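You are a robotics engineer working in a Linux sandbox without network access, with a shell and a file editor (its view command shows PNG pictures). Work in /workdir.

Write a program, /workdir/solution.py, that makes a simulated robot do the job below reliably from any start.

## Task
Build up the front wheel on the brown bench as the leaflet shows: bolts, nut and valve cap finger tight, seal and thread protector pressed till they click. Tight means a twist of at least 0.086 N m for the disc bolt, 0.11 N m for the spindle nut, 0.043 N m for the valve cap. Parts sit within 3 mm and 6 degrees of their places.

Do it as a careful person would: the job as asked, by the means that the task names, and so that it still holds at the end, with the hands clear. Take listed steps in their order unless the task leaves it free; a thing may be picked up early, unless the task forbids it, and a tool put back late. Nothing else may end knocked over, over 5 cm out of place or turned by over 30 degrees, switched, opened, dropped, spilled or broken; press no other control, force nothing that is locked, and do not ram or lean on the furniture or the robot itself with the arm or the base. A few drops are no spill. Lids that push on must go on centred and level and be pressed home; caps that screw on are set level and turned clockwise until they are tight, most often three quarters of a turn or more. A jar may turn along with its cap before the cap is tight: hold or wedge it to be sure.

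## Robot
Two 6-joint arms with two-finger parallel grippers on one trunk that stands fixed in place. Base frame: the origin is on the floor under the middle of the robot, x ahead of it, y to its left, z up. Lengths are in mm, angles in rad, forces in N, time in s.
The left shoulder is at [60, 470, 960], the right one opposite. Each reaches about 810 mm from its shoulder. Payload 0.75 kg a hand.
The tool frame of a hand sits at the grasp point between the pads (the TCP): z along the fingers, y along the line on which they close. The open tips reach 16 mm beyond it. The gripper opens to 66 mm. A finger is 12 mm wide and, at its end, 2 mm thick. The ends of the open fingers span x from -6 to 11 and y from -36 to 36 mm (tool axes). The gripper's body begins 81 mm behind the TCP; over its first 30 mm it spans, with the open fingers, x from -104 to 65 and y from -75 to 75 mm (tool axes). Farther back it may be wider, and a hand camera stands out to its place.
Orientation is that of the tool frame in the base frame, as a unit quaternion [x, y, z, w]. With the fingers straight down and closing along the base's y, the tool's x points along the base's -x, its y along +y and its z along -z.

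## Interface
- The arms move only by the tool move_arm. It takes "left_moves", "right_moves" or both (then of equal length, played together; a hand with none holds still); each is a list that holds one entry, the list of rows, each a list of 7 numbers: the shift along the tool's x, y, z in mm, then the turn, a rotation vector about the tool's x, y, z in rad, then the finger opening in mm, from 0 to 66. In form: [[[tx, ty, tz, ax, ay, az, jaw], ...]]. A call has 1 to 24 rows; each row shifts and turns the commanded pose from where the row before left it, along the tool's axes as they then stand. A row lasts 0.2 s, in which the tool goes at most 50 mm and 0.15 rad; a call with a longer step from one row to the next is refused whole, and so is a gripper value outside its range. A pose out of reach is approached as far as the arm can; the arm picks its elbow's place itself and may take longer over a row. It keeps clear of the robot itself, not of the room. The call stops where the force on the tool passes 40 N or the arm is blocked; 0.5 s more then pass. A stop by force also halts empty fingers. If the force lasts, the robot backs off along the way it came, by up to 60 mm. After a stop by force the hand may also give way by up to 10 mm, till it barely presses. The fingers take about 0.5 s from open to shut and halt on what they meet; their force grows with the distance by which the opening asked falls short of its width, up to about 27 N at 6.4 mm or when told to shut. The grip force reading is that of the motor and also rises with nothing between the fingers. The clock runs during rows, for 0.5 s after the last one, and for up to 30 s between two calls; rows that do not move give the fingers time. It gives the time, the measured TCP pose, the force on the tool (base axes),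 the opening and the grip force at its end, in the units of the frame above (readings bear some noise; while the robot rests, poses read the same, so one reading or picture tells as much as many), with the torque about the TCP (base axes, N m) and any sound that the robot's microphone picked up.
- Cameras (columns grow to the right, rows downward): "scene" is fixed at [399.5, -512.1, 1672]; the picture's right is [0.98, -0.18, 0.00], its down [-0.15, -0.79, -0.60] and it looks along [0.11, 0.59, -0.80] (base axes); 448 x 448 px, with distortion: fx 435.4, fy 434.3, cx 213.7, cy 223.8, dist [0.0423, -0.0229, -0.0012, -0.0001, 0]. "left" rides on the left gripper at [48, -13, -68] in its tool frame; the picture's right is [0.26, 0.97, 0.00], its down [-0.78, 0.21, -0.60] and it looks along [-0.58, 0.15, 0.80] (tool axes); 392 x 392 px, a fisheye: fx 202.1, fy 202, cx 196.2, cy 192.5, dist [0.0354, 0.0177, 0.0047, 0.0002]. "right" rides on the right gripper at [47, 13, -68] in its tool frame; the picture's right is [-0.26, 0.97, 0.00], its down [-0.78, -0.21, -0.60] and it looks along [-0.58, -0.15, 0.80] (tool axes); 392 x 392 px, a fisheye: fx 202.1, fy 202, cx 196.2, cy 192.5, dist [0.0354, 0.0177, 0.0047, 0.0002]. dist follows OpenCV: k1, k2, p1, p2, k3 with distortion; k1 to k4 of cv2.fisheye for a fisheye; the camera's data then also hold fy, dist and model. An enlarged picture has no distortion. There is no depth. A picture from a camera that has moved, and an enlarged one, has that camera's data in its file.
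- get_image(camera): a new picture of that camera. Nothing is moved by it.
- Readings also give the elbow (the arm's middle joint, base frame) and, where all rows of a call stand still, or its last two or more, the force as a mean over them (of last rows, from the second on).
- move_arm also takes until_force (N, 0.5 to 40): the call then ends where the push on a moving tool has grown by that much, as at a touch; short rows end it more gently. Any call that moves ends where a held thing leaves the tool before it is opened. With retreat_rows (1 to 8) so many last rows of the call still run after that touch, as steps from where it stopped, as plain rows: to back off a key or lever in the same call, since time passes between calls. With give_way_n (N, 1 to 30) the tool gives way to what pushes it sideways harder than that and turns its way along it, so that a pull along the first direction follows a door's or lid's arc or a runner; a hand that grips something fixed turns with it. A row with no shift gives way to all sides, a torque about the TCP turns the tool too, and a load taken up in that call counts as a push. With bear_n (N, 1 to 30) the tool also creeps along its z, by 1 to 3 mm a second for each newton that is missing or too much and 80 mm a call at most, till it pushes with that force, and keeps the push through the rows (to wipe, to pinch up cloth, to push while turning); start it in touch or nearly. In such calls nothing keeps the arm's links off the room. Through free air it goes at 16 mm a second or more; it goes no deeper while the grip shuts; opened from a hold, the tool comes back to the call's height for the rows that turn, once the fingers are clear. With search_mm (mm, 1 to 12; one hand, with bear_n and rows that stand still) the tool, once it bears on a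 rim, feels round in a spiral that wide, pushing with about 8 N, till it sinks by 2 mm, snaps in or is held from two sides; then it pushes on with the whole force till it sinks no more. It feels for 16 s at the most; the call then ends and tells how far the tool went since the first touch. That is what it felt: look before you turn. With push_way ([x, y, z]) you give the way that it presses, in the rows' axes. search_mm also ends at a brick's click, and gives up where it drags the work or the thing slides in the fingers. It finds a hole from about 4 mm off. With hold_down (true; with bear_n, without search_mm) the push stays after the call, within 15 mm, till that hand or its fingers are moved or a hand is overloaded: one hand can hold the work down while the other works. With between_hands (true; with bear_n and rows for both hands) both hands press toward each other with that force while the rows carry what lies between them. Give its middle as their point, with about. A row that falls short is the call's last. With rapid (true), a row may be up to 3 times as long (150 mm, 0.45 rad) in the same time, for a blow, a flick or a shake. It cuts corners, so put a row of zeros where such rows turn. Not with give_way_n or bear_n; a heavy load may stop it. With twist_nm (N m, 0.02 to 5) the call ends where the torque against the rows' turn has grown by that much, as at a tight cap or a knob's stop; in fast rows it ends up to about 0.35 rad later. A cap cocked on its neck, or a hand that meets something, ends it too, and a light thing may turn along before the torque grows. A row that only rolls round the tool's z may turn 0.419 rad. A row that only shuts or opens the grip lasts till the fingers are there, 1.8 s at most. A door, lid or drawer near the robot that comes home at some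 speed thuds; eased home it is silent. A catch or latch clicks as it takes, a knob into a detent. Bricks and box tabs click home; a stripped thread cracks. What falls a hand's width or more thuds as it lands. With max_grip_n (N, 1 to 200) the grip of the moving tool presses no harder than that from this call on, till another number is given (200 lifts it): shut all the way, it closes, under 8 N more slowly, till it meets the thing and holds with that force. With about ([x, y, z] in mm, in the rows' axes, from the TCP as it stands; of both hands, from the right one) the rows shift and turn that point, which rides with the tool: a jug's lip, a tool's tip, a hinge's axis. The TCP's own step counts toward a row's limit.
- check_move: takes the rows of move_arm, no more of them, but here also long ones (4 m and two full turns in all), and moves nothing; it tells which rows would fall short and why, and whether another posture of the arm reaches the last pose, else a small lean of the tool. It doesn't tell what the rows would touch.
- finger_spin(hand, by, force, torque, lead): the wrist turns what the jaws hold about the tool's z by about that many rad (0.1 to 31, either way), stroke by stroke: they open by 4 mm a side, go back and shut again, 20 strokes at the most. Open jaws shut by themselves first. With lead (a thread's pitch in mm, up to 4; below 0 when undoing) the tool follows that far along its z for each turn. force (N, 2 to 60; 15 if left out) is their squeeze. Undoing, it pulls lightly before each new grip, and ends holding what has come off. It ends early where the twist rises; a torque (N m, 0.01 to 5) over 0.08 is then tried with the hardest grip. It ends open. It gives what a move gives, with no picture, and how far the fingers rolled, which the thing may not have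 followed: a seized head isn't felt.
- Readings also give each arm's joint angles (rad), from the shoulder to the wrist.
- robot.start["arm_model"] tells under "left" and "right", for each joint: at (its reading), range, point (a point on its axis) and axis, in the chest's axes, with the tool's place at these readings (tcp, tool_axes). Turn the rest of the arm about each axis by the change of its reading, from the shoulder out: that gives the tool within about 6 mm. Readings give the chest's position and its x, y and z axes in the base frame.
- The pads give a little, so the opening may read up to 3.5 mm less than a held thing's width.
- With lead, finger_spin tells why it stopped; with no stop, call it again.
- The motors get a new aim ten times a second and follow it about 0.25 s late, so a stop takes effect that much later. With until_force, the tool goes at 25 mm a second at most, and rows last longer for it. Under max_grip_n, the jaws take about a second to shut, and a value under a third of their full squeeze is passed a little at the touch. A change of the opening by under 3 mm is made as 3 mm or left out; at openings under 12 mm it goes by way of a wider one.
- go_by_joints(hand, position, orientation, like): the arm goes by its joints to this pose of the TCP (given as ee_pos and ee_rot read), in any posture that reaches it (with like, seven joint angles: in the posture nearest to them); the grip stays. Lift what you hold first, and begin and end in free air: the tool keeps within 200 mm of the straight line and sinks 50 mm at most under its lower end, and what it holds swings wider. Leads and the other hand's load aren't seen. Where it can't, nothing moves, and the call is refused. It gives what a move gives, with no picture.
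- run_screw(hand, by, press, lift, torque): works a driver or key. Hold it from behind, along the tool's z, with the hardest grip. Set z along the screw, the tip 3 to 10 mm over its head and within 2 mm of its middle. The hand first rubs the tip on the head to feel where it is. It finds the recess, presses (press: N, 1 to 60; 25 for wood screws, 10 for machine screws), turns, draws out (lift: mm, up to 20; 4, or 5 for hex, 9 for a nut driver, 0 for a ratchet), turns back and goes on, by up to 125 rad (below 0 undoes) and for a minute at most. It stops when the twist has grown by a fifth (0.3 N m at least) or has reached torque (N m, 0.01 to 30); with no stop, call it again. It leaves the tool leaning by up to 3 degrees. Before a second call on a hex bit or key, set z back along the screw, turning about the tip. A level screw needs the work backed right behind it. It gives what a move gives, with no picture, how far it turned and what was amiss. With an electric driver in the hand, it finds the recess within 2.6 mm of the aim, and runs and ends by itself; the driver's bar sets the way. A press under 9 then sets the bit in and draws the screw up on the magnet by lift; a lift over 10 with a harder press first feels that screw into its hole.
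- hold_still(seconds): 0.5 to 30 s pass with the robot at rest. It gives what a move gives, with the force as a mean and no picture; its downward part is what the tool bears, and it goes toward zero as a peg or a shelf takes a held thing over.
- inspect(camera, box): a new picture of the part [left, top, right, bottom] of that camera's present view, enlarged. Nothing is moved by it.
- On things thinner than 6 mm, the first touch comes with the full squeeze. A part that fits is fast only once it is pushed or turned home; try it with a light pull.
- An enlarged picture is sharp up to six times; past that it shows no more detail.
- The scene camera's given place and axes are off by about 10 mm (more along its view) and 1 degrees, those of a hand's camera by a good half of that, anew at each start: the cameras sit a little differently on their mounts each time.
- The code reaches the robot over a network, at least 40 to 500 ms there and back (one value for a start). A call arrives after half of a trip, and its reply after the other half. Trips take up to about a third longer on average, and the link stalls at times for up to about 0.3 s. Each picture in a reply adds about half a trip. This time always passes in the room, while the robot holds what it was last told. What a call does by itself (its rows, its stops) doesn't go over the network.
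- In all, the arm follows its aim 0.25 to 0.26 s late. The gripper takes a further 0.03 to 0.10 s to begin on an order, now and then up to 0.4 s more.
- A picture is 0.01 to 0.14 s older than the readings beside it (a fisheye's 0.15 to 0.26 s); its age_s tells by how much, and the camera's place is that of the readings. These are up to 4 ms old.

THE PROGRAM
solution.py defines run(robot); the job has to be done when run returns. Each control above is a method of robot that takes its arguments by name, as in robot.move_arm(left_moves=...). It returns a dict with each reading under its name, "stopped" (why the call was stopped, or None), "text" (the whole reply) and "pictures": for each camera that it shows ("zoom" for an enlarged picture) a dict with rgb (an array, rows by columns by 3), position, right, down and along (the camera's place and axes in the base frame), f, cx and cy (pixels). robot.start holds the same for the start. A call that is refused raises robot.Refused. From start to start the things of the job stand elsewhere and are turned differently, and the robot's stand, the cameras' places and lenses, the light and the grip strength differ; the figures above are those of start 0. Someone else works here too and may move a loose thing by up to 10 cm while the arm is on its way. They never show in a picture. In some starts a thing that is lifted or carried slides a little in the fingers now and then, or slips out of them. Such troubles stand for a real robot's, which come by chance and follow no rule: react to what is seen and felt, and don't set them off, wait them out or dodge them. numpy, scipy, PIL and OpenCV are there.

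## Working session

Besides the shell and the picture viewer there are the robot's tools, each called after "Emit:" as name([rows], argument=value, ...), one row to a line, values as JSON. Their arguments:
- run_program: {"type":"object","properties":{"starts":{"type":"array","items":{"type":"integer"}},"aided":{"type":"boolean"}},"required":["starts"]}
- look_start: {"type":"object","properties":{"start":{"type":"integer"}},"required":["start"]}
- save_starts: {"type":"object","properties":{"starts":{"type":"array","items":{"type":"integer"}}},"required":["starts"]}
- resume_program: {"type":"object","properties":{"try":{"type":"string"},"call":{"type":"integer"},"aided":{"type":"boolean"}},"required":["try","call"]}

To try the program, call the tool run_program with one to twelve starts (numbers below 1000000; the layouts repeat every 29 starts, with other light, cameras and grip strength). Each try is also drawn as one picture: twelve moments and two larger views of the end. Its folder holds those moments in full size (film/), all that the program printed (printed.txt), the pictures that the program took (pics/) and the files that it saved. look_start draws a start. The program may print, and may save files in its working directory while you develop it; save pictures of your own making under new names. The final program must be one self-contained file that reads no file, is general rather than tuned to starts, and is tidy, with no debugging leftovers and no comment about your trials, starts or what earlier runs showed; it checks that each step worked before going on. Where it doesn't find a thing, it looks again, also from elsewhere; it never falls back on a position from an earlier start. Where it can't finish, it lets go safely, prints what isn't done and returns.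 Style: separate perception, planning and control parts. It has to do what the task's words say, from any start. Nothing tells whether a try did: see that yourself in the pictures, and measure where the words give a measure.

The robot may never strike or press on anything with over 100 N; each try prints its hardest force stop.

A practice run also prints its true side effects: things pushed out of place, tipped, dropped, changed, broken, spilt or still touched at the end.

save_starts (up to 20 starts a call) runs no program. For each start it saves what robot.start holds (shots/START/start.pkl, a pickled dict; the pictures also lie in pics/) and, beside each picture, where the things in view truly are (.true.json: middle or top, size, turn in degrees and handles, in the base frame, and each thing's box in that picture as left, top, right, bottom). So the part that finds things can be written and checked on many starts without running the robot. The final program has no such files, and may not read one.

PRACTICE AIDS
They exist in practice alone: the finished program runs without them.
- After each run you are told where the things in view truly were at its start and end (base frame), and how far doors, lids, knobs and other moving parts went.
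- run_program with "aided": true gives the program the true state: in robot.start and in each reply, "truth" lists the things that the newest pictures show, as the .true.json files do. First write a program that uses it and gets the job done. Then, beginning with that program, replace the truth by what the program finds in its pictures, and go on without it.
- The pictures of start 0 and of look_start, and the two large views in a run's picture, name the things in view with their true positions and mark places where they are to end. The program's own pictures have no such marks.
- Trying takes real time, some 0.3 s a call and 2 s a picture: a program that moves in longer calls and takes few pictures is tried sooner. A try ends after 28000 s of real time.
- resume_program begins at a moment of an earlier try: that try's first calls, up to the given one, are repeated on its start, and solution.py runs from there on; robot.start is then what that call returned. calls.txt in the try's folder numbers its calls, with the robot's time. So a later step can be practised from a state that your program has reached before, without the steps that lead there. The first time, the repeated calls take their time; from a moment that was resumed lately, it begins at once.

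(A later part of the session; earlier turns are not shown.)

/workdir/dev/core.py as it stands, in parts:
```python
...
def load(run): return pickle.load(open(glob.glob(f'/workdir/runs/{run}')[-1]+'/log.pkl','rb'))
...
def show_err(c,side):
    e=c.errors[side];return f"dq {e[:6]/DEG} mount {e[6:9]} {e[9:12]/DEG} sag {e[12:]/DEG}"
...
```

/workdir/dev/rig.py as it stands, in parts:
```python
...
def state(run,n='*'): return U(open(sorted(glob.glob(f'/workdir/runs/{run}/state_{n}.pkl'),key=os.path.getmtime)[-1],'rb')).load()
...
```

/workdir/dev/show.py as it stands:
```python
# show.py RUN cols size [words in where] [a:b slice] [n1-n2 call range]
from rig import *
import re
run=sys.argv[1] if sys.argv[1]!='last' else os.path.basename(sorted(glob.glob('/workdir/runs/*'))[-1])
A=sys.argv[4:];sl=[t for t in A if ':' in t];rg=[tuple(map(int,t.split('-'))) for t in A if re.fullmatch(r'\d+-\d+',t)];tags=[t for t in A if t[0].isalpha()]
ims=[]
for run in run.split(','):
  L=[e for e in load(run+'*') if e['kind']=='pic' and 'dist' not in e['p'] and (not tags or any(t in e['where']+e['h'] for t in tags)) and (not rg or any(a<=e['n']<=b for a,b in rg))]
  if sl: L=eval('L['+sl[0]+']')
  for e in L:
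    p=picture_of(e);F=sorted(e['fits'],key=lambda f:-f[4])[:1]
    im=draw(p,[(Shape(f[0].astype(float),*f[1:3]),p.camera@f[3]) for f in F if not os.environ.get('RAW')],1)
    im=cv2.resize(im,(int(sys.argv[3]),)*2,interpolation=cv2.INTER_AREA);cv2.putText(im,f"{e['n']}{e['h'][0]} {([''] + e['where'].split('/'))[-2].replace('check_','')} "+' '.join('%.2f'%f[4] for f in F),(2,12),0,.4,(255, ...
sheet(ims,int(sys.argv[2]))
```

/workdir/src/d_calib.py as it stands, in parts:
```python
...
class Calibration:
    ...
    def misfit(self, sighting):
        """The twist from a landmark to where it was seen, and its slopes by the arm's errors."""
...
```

Emit:
run_program(starts=[0,1,2,3,4,5,6,9], aided=true)

```text
start 0: the program ran to its end; ended at 203 s after 133 calls; force stops 0; side effects: none; picture: runs/039_start0/film.png
truly, at the start (base frame, mm): long distance tube middle [605.0, -216.0, 770.0], turned 5.0 degrees; ball bearing middle [557.0, -161.0, 746.0], turned -123.0 degrees; brake disc middle [609.0, 601.0, 758.0], turned -96.0 degrees; short collar middle [415.0, -240.0, 751.0], turned -30.0 degrees; spindle washer middle [407.0, -109.0, 755.0], turned -89.0 degrees; dust seal middle [467.0, -157.0, 744.0], turned 0.0 degrees; disc bolt middle [477.0, -286.0, 758.0], turned -83.0 degrees; disc bolt middle [516.0, -282.0, 758.0], turned -83.0 degrees; disc bolt middle [556.0, -277.0, 758.0], turned -83.0 degrees; disc bolt middle [596.0, -273.0, 758.0], turned -83.0 degrees; spindle nut middle [413.0, -48.0, 745.0], turned -99.0 degrees; thread protector middle [409.0, 464.0, 748.0], turned -111.0 degrees; valve cap middle [412.0, -11.0, 748.0], turned -55.0 degrees; washer peg middle [407.0, -109.0, 749.0], turned -89.0 degrees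; bolt block middle [536.0, -280.0, 750.0], turned -83.0 degrees; red lead middle [479.0, -450.0, 743.0]
truly, at the end (base frame, mm): long distance tube middle [605.0, -216.0, 770.0], turned 5.0 degrees; ball bearing middle [557.0, -161.0, 746.0], turned -123.0 degrees; brake disc middle [609.0, 601.0, 758.0], turned -96.0 degrees; short collar middle [415.0, -240.0, 751.0], turned -30.0 degrees; spindle washer middle [407.0, -109.0, 755.0], turned -89.0 degrees; dust seal middle [467.0, -157.0, 744.0], turned 0.0 degrees; disc bolt middle [477.0, -286.0, 758.0], turned -83.0 degrees; disc bolt middle [516.0, -282.0, 758.0], turned -83.0 degrees; disc bolt middle [556.0, -277.0, 758.0], turned -83.0 degrees; disc bolt middle [596.0, -273.0, 758.0], turned -83.0 degrees; spindle nut middle [413.0, -48.0, 745.0], turned -99.0 degrees; thread protector middle [409.0, 464.0, 748.0], turned -111.0 degrees; valve cap middle [412.0, -11.0, 748.0], turned -55.0 degrees; red lead middle [479.0, -450.0, 743.0]; green lead middle [479.0, -549.0, 743.0]; red plug middle [576.0, -474.0, 746.0], turned -90.0 degrees
[62 108s] [-0.29  3.73 -0.01] 0.24 [0.49 0.42 0.34 0.12 0.16 0.26]
[63 109s] CHECKPOINT cal
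[133 203s] end; cpu 10

start 1: the program ran to its end; ended at 212 s after 135 calls; force stops 0; side effects: none; picture: runs/039_start1/film.png
truly, at the start (base frame, mm): long distance tube middle [582.0, -202.0, 770.0], turned 144.0 degrees; ball bearing middle [393.0, -163.0, 746.0], turned 161.0 degrees; brake disc middle [430.0, 626.0, 758.0], turned -67.0 degrees; short collar middle [232.0, -97.0, 751.0], turned 157.0 degrees; spindle washer middle [280.0, -110.0, 755.0], turned -90.0 degrees; dust seal middle [318.0, -162.0, 744.0], turned -88.0 degrees; disc bolt middle [296.0, -239.0, 758.0], turned -111.0 degrees; disc bolt middle [333.0, -254.0, 758.0], turned -111.0 degrees; disc bolt middle [370.0, -268.0, 758.0], turned -111.0 degrees; disc bolt middle [408.0, -282.0, 758.0], turned -111.0 degrees; spindle nut middle [300.0, 87.0, 745.0], turned -90.0 degrees; thread protector middle [270.0, 391.0, 748.0], turned -120.0 degrees; valve cap middle [260.0, 23.0, 748.0], turned -65.0 degrees; washer peg middle [280.0, -110.0, 749.0], turned -90.0 degrees; bench wheel middle [555.0, 180.0, 826.0], turned -90.0 degrees; bolt block middle [352.0, -261.0, 750.0], turned -111.0 degrees
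truly, at the end (base frame, mm): long distance tube middle [582.0, -202.0, 770.0], turned 144.0 degrees; ball bearing middle [393.0, -163.0, 746.0], turned 161.0 degrees; brake disc middle [430.0, 626.0, 758.0], turned -67.0 degrees; short collar middle [232.0, -97.0, 751.0], turned 157.0 degrees; spindle washer middle [280.0, -110.0, 755.0], turned -90.0 degrees; dust seal middle [318.0, -162.0, 744.0], turned -88.0 degrees; disc bolt middle [296.0, -239.0, 758.0], turned -111.0 degrees; disc bolt middle [333.0, -254.0, 758.0], turned -111.0 degrees; disc bolt middle [370.0, -268.0, 758.0], turned -111.0 degrees; disc bolt middle [408.0, -282.0, 758.0], turned -111.0 degrees; spindle nut middle [300.0, 87.0, 745.0], turned -90.0 degrees; thread protector middle [270.0, 391.0, 748.0], turned -120.0 degrees; valve cap middle [260.0, 23.0, 748.0], turned -65.0 degrees; red lead middle [329.0, -450.0, 743.0]; red plug middle [426.0, -474.0, 746.0], turned -90.0 degrees; red plug middle [426.0, -428.0, 746.0], turned -90.0 degrees
[57 99s] [-3.29 -1.17 -0.17] 0.14 [0.45 0.85 0.59 0.17 0.13 0.17]
[58 100s] CHECKPOINT cal
[135 212s] end; cpu 8

start 2: the program ran to its end; ended at 211 s after 149 calls; force stops 0; side effects: none; picture: runs/039_start2/film.png
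truly, at the start (base frame, mm): long distance tube middle [300.0, -192.0, 770.0], turned 108.0 degrees; ball bearing middle [597.0, -174.0, 746.0], turned 109.0 degrees; brake disc middle [554.0, 683.0, 758.0], turned -77.0 degrees; short collar middle [284.0, -24.0, 751.0], turned 137.0 degrees; spindle washer middle [339.0, -70.0, 755.0], turned -85.0 degrees; dust seal middle [325.0, -130.0, 744.0], turned -17.0 degrees; disc bolt middle [357.0, -196.0, 758.0], turned -105.0 degrees; disc bolt middle [396.0, -206.0, 758.0], turned -105.0 degrees; disc bolt middle [435.0, -217.0, 758.0], turned -105.0 degrees; disc bolt middle [473.0, -227.0, 758.0], turned -105.0 degrees; spindle nut middle [455.0, -94.0, 745.0], turned -76.0 degrees; valve cap middle [321.0, 26.0, 748.0], turned -86.0 degrees; washer peg middle [339.0, -70.0, 749.0], turned -85.0 degrees; bolt block middle [415.0, -211.0, 750.0], turned -105.0 degrees; red lead middle [379.0, -400.0, 743.0]; red plug middle [476.0, -378.0, 746.0], turned -90.0 degrees
truly, at the end (base frame, mm): long distance tube middle [300.0, -192.0, 770.0], turned 108.0 degrees; ball bearing middle [597.0, -174.0, 746.0], turned 109.0 degrees; brake disc middle [554.0, 683.0, 758.0], turned -77.0 degrees; short collar middle [284.0, -24.0, 751.0], turned 137.0 degrees; spindle washer middle [339.0, -70.0, 755.0], turned -85.0 degrees; dust seal middle [325.0, -130.0, 744.0], turned -17.0 degrees; disc bolt middle [357.0, -196.0, 758.0], turned -105.0 degrees; disc bolt middle [396.0, -206.0, 758.0], turned -105.0 degrees; disc bolt middle [435.0, -217.0, 758.0], turned -105.0 degrees; disc bolt middle [473.0, -227.0, 758.0], turned -105.0 degrees; spindle nut middle [455.0, -94.0, 745.0], turned -76.0 degrees; valve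 cap middle [321.0, 26.0, 748.0], turned -86.0 degrees; green lead middle [379.0, -499.0, 743.0]; red lead middle [379.0, -400.0, 743.0]; green plug middle [476.0, -476.0, 746.0], turned -90.0 degrees; green plug middle [476.0, -522.0, 746.0], turned -90.0 degrees
[75 116s] [-3.18  9.2   0.26] 1.21 [1.37 1.24 1.18 0.46 0.4  0.46]
[76 117s] CHECKPOINT cal
[149 211s] end; cpu 11

start 3: the program ran to its end; ended at 181 s after 131 calls; force stops 0; side effects: none; picture: runs/039_start3/film.png
truly, at the start (base frame, mm): long distance tube middle [343.0, -255.0, 770.0], turned 37.0 degrees; ball bearing middle [487.0, -191.0, 746.0], turned 165.0 degrees; brake disc middle [475.0, 580.0, 758.0], turned -66.0 degrees; short collar middle [386.0, -321.0, 751.0], turned -171.0 degrees; spindle washer middle [364.0, -169.0, 755.0], turned -88.0 degrees; dust seal middle [412.0, -244.0, 744.0], turned -97.0 degrees; disc bolt middle [478.0, -266.0, 758.0], turned -104.0 degrees; disc bolt middle [517.0, -276.0, 758.0], turned -104.0 degrees; disc bolt middle [555.0, -285.0, 758.0], turned -104.0 degrees; disc bolt middle [594.0, -295.0, 758.0], turned -104.0 degrees; spindle nut middle [425.0, -161.0, 745.0], turned -76.0 degrees; thread protector middle [423.0, 396.0, 748.0], turned -90.0 degrees; valve cap middle [354.0, 13.0, 748.0], turned -96.0 degrees; red lead middle [429.0, -500.0, 743.0]; washer peg middle [364.0, -169.0, 749.0], turned -88.0 degrees; red plug middle [526.0, -478.0, 746.0], turned -90.0 degrees
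truly, at the end (base frame, mm): long distance tube middle [343.0, -255.0, 770.0], turned 37.0 degrees; ball bearing middle [487.0, -191.0, 746.0], turned 165.0 degrees; brake disc middle [475.0, 580.0, 758.0], turned -66.0 degrees; short collar middle [386.0, -321.0, 751.0], turned -171.0 degrees; spindle washer middle [364.0, -169.0, 755.0], turned -88.0 degrees; dust seal middle [412.0, -244.0, 744.0], turned -97.0 degrees; disc bolt middle [478.0, -266.0, 758.0], turned -104.0 degrees; disc bolt middle [517.0, -276.0, 758.0], turned -104.0 degrees; disc bolt middle [555.0, -285.0, 758.0], turned -104.0 degrees; disc bolt middle [594.0, -295.0, 758.0], turned -104.0 degrees; spindle nut middle [425.0, -161.0, 745.0], turned -76.0 degrees; thread protector middle [423.0, 396.0, 748.0], turned -90.0 degrees; valve cap middle [354.0, 13.0, 748.0], turned -96.0 degrees; red lead middle [429.0, -500.0, 743.0]; green lead middle [429.0, -599.0, 743.0]; disc rest middle [475.0, 580.0, 748.0], turned 24.0 degrees
[56 86s] [-1.79  1.21 -0.24] 0.28 [2.04 1.37 1.04 0.18 0.22 0.54]
[57 87s] CHECKPOINT cal
[131 181s] end; cpu 8

start 4: the program ran to its end; ended at 181 s after 131 calls; force stops 0; side effects: none; picture: runs/039_start4/film.png
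truly, at the start (base frame, mm): long distance tube middle [625.0, -74.0, 770.0], turned -89.0 degrees; ball bearing middle [501.0, -77.0, 746.0], turned 172.0 degrees; brake disc middle [444.0, 702.0, 758.0], turned -96.0 degrees; short collar middle [354.0, -145.0, 751.0], turned 23.0 degrees; spindle washer middle [433.0, -16.0, 755.0], turned -102.0 degrees; dust seal middle [406.0, -90.0, 744.0], turned -54.0 degrees; disc bolt middle [400.0, -150.0, 758.0], turned -90.0 degrees; disc bolt middle [440.0, -150.0, 758.0], turned -90.0 degrees; disc bolt middle [480.0, -150.0, 758.0], turned -90.0 degrees; disc bolt middle [520.0, -150.0, 758.0], turned -90.0 degrees; spindle nut middle [498.0, 15.0, 745.0], turned -80.0 degrees; thread protector middle [376.0, 518.0, 748.0], turned -105.0 degrees; valve cap middle [359.0, 165.0, 748.0], turned -78.0 degrees; washer peg middle [433.0, -16.0, 749.0], turned -102.0 degrees; bolt block middle [460.0, -150.0, 750.0], turned -90.0 degrees
truly, at the end (base frame, mm): long distance tube middle [625.0, -74.0, 770.0], turned -89.0 degrees; ball bearing middle [501.0, -77.0, 746.0], turned 172.0 degrees; brake disc middle [444.0, 702.0, 758.0], turned -96.0 degrees; short collar middle [354.0, -145.0, 751.0], turned 23.0 degrees; spindle washer middle [433.0, -16.0, 755.0], turned -102.0 degrees; dust seal middle [406.0, -90.0, 744.0], turned -54.0 degrees; disc bolt middle [400.0, -150.0, 758.0], turned -90.0 degrees; disc bolt middle [440.0, -150.0, 758.0], turned -90.0 degrees; disc bolt middle [480.0, -150.0, 758.0], turned -90.0 degrees; disc bolt middle [520.0, -150.0, 758.0], turned -90.0 degrees; spindle nut middle [498.0, 15.0, 745.0], turned -80.0 degrees; thread protector middle [376.0, 518.0, 748.0], turned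 -105.0 degrees; valve cap middle [359.0, 165.0, 748.0], turned -78.0 degrees; green lead middle [429.0, -449.0, 743.0]; red lead middle [429.0, -350.0, 743.0]; green plug middle [526.0, -472.0, 746.0], turned -90.0 degrees
[64 98s] [1.13 6.07 0.04] 0.87 [0.66 0.78 1.01 0.3  0.28 0.17]
[65 99s] CHECKPOINT cal
[131 181s] end; cpu 9

start 5: the program ran to its end; ended at 201 s after 128 calls; force stops 0; side effects: none; picture: runs/039_start5/film.png
truly, at the start (base frame, mm): long distance tube middle [449.0, -93.0, 770.0], turned 180.0 degrees; ball bearing middle [509.0, -177.0, 746.0], turned 66.0 degrees; brake disc middle [463.0, 709.0, 758.0], turned -76.0 degrees; short collar middle [553.0, -124.0, 751.0], turned 176.0 degrees; spindle washer middle [311.0, 37.0, 755.0], turned -86.0 degrees; dust seal middle [322.0, -50.0, 744.0], turned -116.0 degrees; disc bolt middle [313.0, -158.0, 758.0], turned -91.0 degrees; disc bolt middle [353.0, -159.0, 758.0], turned -91.0 degrees; disc bolt middle [393.0, -160.0, 758.0], turned -91.0 degrees; disc bolt middle [433.0, -161.0, 758.0], turned -91.0 degrees; spindle nut middle [402.0, -32.0, 745.0], turned -65.0 degrees; thread protector middle [353.0, 405.0, 748.0], turned -53.0 degrees; valve cap middle [302.0, 137.0, 748.0], turned -68.0 degrees; washer peg middle [311.0, 37.0, 749.0], turned -86.0 degrees; bolt block middle [373.0, -160.0, 750.0], turned -91.0 degrees; red lead middle [379.0, -350.0, 743.0]
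truly, at the end (base frame, mm): long distance tube middle [449.0, -93.0, 770.0], turned 180.0 degrees; ball bearing middle [509.0, -177.0, 746.0], turned 66.0 degrees; brake disc middle [463.0, 709.0, 758.0], turned -76.0 degrees; short collar middle [553.0, -124.0, 751.0], turned 176.0 degrees; spindle washer middle [311.0, 37.0, 755.0], turned -86.0 degrees; dust seal middle [322.0, -50.0, 744.0], turned -116.0 degrees; disc bolt middle [313.0, -158.0, 758.0], turned -91.0 degrees; disc bolt middle [353.0, -159.0, 758.0], turned -91.0 degrees; disc bolt middle [393.0, -160.0, 758.0], turned -91.0 degrees; disc bolt middle [433.0, -161.0, 758.0], turned -91.0 degrees; spindle nut middle [402.0, -32.0, 745.0], turned -65.0 degrees; valve cap middle [302.0, 137.0, 748.0], turned -68.0 degrees; green lead middle [379.0, -449.0, 743.0]; red lead middle [379.0, -350.0, 743.0]; green plug middle [476.0, -472.0, 746.0], turned -90.0 degrees; green plug middle [476.0, -426.0, 746.0], turned -90.0 degrees
[54 96s] [0.02 3.97 0.17] 0.29 [0.27 0.63 0.51 0.1  0.09 0.13]
[55 97s] CHECKPOINT cal
[128 201s] end; cpu 8

start 6: the program ran to its end; ended at 126 s after 83 calls; force stops 0; side effects: none; picture: runs/039_start6/film.png
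truly, at the start (base frame, mm): long distance tube middle [470.0, -223.0, 770.0], turned 148.0 degrees; ball bearing middle [420.0, -159.0, 746.0], turned 71.0 degrees; brake disc middle [352.0, 667.0, 758.0], turned -84.0 degrees; short collar middle [620.0, -208.0, 751.0], turned -56.0 degrees; spindle washer middle [260.0, -59.0, 755.0], turned -85.0 degrees; dust seal middle [405.0, -87.0, 744.0], turned 180.0 degrees; disc bolt middle [255.0, -227.0, 758.0], turned -88.0 degrees; disc bolt middle [295.0, -226.0, 758.0], turned -88.0 degrees; disc bolt middle [335.0, -225.0, 758.0], turned -88.0 degrees; disc bolt middle [375.0, -224.0, 758.0], turned -88.0 degrees; spindle nut middle [355.0, -68.0, 745.0], turned -102.0 degrees; thread protector middle [273.0, 350.0, 748.0], turned -121.0 degrees; valve cap middle [265.0, 175.0, 748.0], turned -121.0 degrees; bolt block middle [315.0, -225.0, 750.0], turned -88.0 degrees; washer peg middle [260.0, -59.0, 749.0], turned -85.0 degrees; red plug middle [426.0, -378.0, 746.0], turned -90.0 degrees
truly, at the end (base frame, mm): long distance tube middle [470.0, -223.0, 770.0], turned 148.0 degrees; ball bearing middle [420.0, -159.0, 746.0], turned 71.0 degrees; brake disc middle [352.0, 667.0, 758.0], turned -84.0 degrees; short collar middle [620.0, -208.0, 751.0], turned -56.0 degrees; spindle washer middle [260.0, -59.0, 755.0], turned -85.0 degrees; dust seal middle [405.0, -87.0, 744.0], turned 180.0 degrees; disc bolt middle [255.0, -227.0, 758.0], turned -88.0 degrees; disc bolt middle [295.0, -226.0, 758.0], turned -88.0 degrees; disc bolt middle [335.0, -225.0, 758.0], turned -88.0 degrees; disc bolt middle [375.0, -224.0, 758.0], turned -88.0 degrees; spindle nut middle [355.0, -68.0, 745.0], turned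 -102.0 degrees; thread protector middle [273.0, 350.0, 748.0], turned -121.0 degrees; valve cap middle [265.0, 175.0, 748.0], turned -121.0 degrees; disc rest middle [352.0, 667.0, 748.0], turned 6.0 degrees; washer peg middle [260.0, -59.0, 749.0], turned -85.0 degrees; bench wheel middle [555.0, 230.0, 826.0], turned -90.0 degrees
[83 126s] 6, in run
    try: f(Proxy(robot))
         ~^^^^^^^^^^^^^^
  File "solution.py", line 5, in run
    shop=Workshop(robot);shop.get_bearings();c=shop.calibration
                         ~~~~~~~~~~~~~~~~~^^
  File "/workdir/src/i_shop.py", line 22, in get_bearings
    self.calibrate(hand, count)
    ~~~~~~~~~~~~~~^^^^^^^^^^^^^
  File "/workdir/src/i_shop.py", line 59, in calibrate
    raise Trouble(f"the {side} camera can't make out the hub")
core.Trouble: the right camera can't make out the hub

[83 126s] end; cpu 16

start 9: the program ran to its end; ended at 114 s after 79 calls; force stops 0; side effects: none; picture: runs/039_start9/film.png
truly, at the start (base frame, mm): long distance tube middle [574.0, -144.0, 770.0], turned -12.0 degrees; ball bearing middle [516.0, -49.0, 746.0], turned -40.0 degrees; brake disc middle [486.0, 771.0, 758.0], turned -107.0 degrees; short collar middle [557.0, -104.0, 751.0], turned -161.0 degrees; spindle washer middle [414.0, -20.0, 755.0], turned -63.0 degrees; dust seal middle [312.0, -1.0, 744.0], turned -100.0 degrees; disc bolt middle [321.0, -86.0, 758.0], turned -106.0 degrees; disc bolt middle [360.0, -97.0, 758.0], turned -106.0 degrees; disc bolt middle [398.0, -109.0, 758.0], turned -106.0 degrees; disc bolt middle [437.0, -120.0, 758.0], turned -106.0 degrees; spindle nut middle [369.0, 206.0, 745.0], turned -85.0 degrees; valve cap middle [295.0, 196.0, 748.0], turned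 -93.0 degrees; bolt block middle [379.0, -103.0, 750.0], turned -106.0 degrees; washer peg middle [414.0, -20.0, 749.0], turned -63.0 degrees; red lead middle [379.0, -300.0, 743.0]; bench wheel middle [605.0, 330.0, 826.0], turned -90.0 degrees
truly, at the end (base frame, mm): long distance tube middle [574.0, -144.0, 770.0], turned -12.0 degrees; ball bearing middle [516.0, -49.0, 746.0], turned -40.0 degrees; brake disc middle [486.0, 771.0, 758.0], turned -107.0 degrees; short collar middle [557.0, -104.0, 751.0], turned -161.0 degrees; spindle washer middle [414.0, -20.0, 755.0], turned -63.0 degrees; dust seal middle [312.0, -1.0, 744.0], turned -100.0 degrees; disc bolt middle [321.0, -86.0, 758.0], turned -106.0 degrees; disc bolt middle [360.0, -97.0, 758.0], turned -106.0 degrees; disc bolt middle [398.0, -109.0, 758.0], turned -106.0 degrees; disc bolt middle [437.0, -120.0, 758.0], turned -106.0 degrees; spindle nut middle [369.0, 206.0, 745.0], turned -85.0 degrees; valve cap middle [295.0, 196.0, 748.0], turned -93.0 degrees; washer peg middle [414.0, -20.0, 749.0], turned -63.0 degrees; bench wheel middle [605.0, 330.0, 826.0], turned -90.0 degrees; bolt block middle [379.0, -103.0, 750.0], turned -106.0 degrees; red plug middle [476.0, -278.0, 746.0], turned -90.0 degrees
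[79 113s] 6, in run
    try: f(Proxy(robot))
         ~^^^^^^^^^^^^^^
  File "solution.py", line 5, in run
    shop=Workshop(robot);shop.get_bearings();c=shop.calibration
                         ~~~~~~~~~~~~~~~~~^^
  File "/workdir/src/i_shop.py", line 22, in get_bearings
    self.calibrate(hand, count)
    ~~~~~~~~~~~~~~^^^^^^^^^^^^^
  File "/workdir/src/i_shop.py", line 59, in calibrate
    raise Trouble(f"the {side} camera can't make out the hub")
core.Trouble: the right camera can't make out the hub

[79 113s] end; cpu 14
```

```bash
cd /workdir/dev; python3 show.py 039_start2 6 250 check_hub :24
```

```text
(no output)
```

View /tmp/m.png

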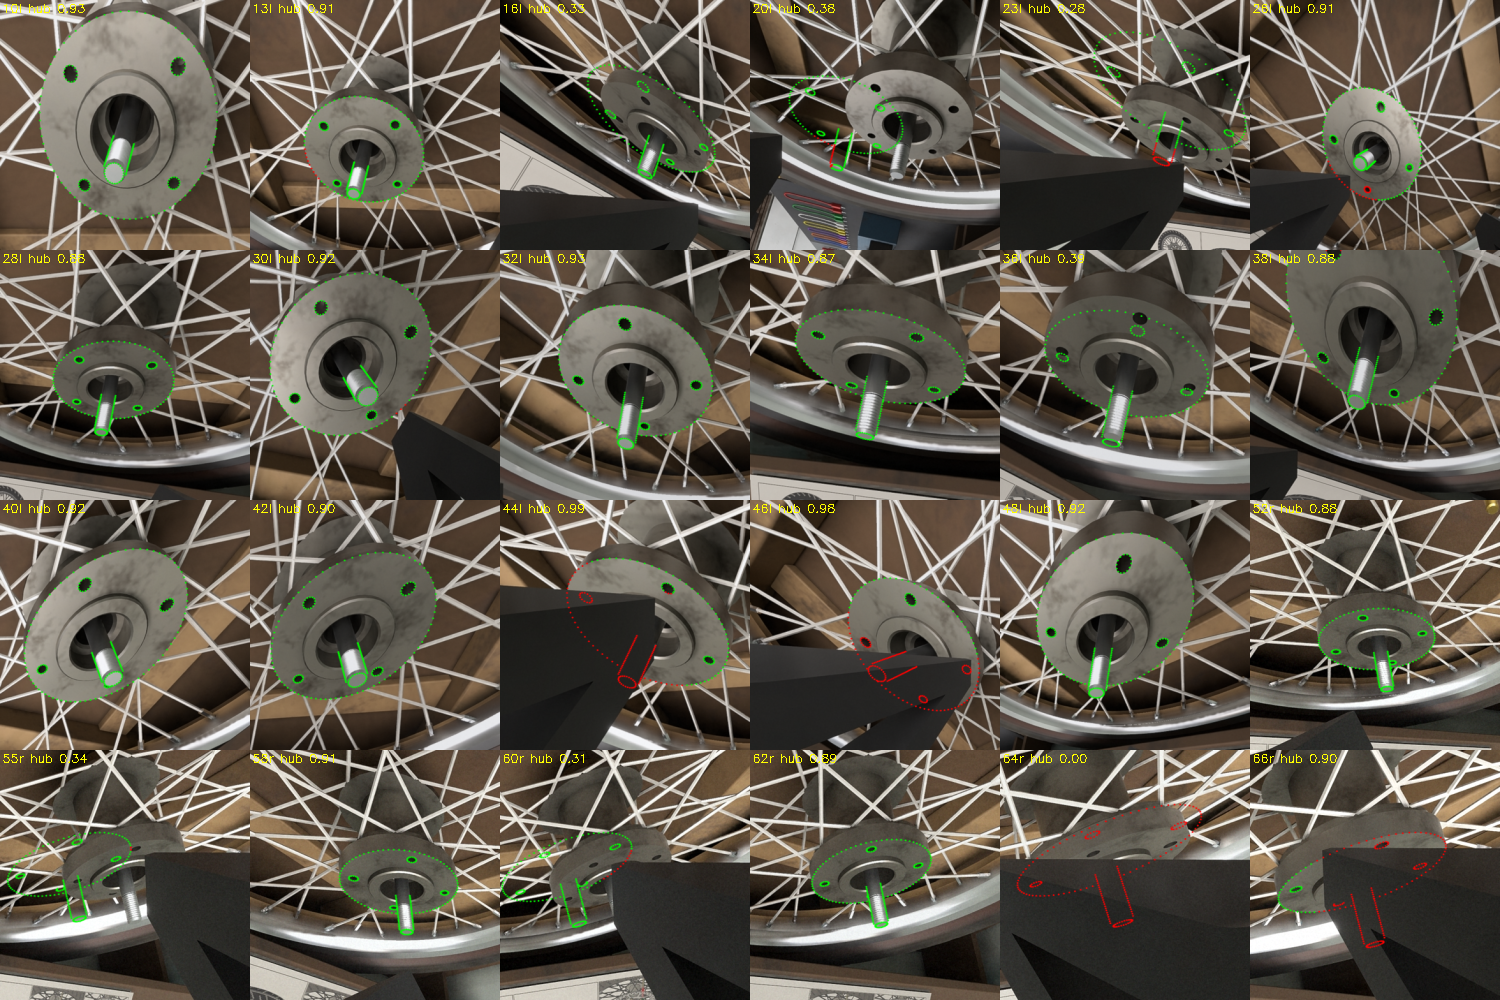

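```bash
cd /workdir/dev; python3 -c "
from rig import *
for st in (2,3):
    shop=state(f'039_start{st}');c=shop.calibration;L=load(f'039_start{st}');print(show_err(c,'left'))
    for i,e in enumerate(L):
        if e['kind']=='pic' and e['fits'] and e['h']=='left':
            for s in c.sightings:
                if np.allclose(s.from_camera,e['fits'][0][3]):
                    m=[x for x in L[:i] if x['kind']=='move'][-1]
                    print(e['n'],round(e['fits'][0][4],2),c.misfit(s)[0]/[1,1,1,DEG,DEG,DEG],(s.joints-m['q'])*1000,round(e['t']-m['t'],2),e['p']['age_s'])
"
```

```text
dq [ 1.27 -0.1  -0.55 -1.02  1.93 -4.71] mount [-4.33  3.33 15.74] [-0.09 -0.01 -0.39] sag [ 0.03  0.03  0.22 -0.25]
8 0.57 [-10.19  13.05  31.03   0.24  -0.22  -0.07] [-0.36 -1.48  2.5   0.62 -3.57 -1.08] 0.0 0.243
13 0.91 [0.11 0.31 0.74 0.85 0.25 0.57] [-0.48 -1.64  3.34  0.36 -1.81 -0.21] 0.0 0.213
15 0.56 [-4.45  4.68 13.45 -0.25 -0.12 -0.45] [-0.23  0.06  1.02  1.82 -2.06  0.57] 0.0 0.232
26 0.91 [ 3.29 -1.64  0.7   1.06  0.7   0.54] [-0.63  0.14  0.23  1.13 -0.52 -1.39] 0.0 0.228
28 0.88 [-1.29 -0.03  2.47  1.21 -0.85 -0.34] [-2.14 -0.68  2.78  7.4  -2.23 -4.87] 0.0 0.243
30 0.92 [-0.37  2.79  0.72  0.58  0.41  0.08] [-0.03 -1.03  1.23 -0.46 -1.36  0.37] 0.0 0.221
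32 0.93 [-0.51  0.89  2.5  -0.35  0.37  0.8 ] [ 0.62 -0.33  0.87 -1.4   0.12  1.91] 0.0 0.215
34 0.87 [-1.14  0.38  0.01  0.36 -0.    0.68] [ 0.35 -0.94  3.23 -1.76 -4.52  3.32] 0.0 0.22
38 0.88 [ 0.03 -0.66 -1.22  0.46 -0.   -0.06] [-0.64  0.53  0.35 -0.05  0.37  1.24] 0.0 0.236
40 0.92 [-1.64  0.74  2.28  0.08  0.35 -0.27] [ 0.5  -0.24  0.54 -2.35  0.02  1.81] 0.0 0.233
42 0.9 [-1.7  -1.71  2.16  0.94 -0.2   1.07] [-0.93 -1.31  3.06  2.4  -3.52 -0.4 ] 0.0 0.227
48 0.92 [-0.04  0.59  0.4   0.25 -0.01 -0.03] [ 0.6   0.13  1.28 -4.66 -1.63  6.97] 0.0 0.212
dq [-0.62 -1.25  0.96  1.55 -1.41  0.34] mount [-5.31  1.79 -0.71] [-0.14  0.06  0.05] sag [ 0.06  0.06  0.63 -0.01]
8 0.82 [ 0.06  0.01 -0.12  0.11  0.02  0.09] [ 1.2   0.61 -0.55 -2.08  0.6   0.47] 0.0 0.209
12 0.85 [ 0.07  0.04 -0.18  0.15  0.23  0.08] [-0.33  0.18  1.74 -0.39 -1.46 -0.92] 0.0 0.239
13 0.92 [-0.05  0.49 -1.37  0.1   0.55 -0.19] [-0.4   0.65  1.63 -0.35 -1.9  -1.04] 0.0 0.224
15 0.81 [ 0.05  0.03 -0.13  0.17  0.17  0.08] [ 0.24 -0.86  3.13 -2.33 -1.31  0.25] 0.0 0.207
16 0.98 [-0.41  0.18 -1.06  0.02  0.36 -0.23] [ 0.35 -1.91  4.79 -4.55 -2.36  1.04] 0.0 0.229
21 0.93 [ 4.75  2.43  1.96 -0.25 -0.1  -0.33] [ 0.72 -1.58  3.25 -1.76 -1.5   0.1 ] 0.0 0.237
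23 0.94 [-1.55 -0.41  1.23 -0.43  0.01 -0.34] [-0.5  -0.2   0.03  1.3   0.79 -1.1 ] 0.0 0.21
25 0.93 [ 3.08  2.78  0.45 -0.17  0.14 -0.54] [-0.14 -0.18  0.57 -0.61  0.12 -0.92] 0.0 0.219
27 0.95 [-0.53 -2.01 -0.45  0.15  0.32 -0.1 ] [-0.17 -0.32  0.46  3.    0.78 -3.73] 0.0 0.213
29 0.91 [ 1.47  0.65  1.61 -0.18 -0.04  0.91] [-0.02 -0.07  0.68  3.27 -0.53 -2.64] 0.0 0.239
31 0.91 [-1.25 -0.64  0.81 -0.06  0.43 -0.69] [-0.07  0.53 -1.35 -1.17  1.75 -1.91] 0.0 0.226
33 0.88 [-0.7   0.06  0.54 -0.4   0.03 -0.24] [-0.12 -0.71  1.6   0.91 -1.9  -0.3 ] 0.0 0.209
35 0.86 [-1.89  1.55  0.46 -0.21 -0.06  1.02] [-0.51  2.36 -2.85  1.65  1.85 -5.73] 0.0 0.237
```

```bash
cd /workdir/dev; python3 show.py 039_start0,039_start1,039_start2,039_start4,039_start6,039_start9 6 250 check_fingers ::3
```

```text
(no output)
```

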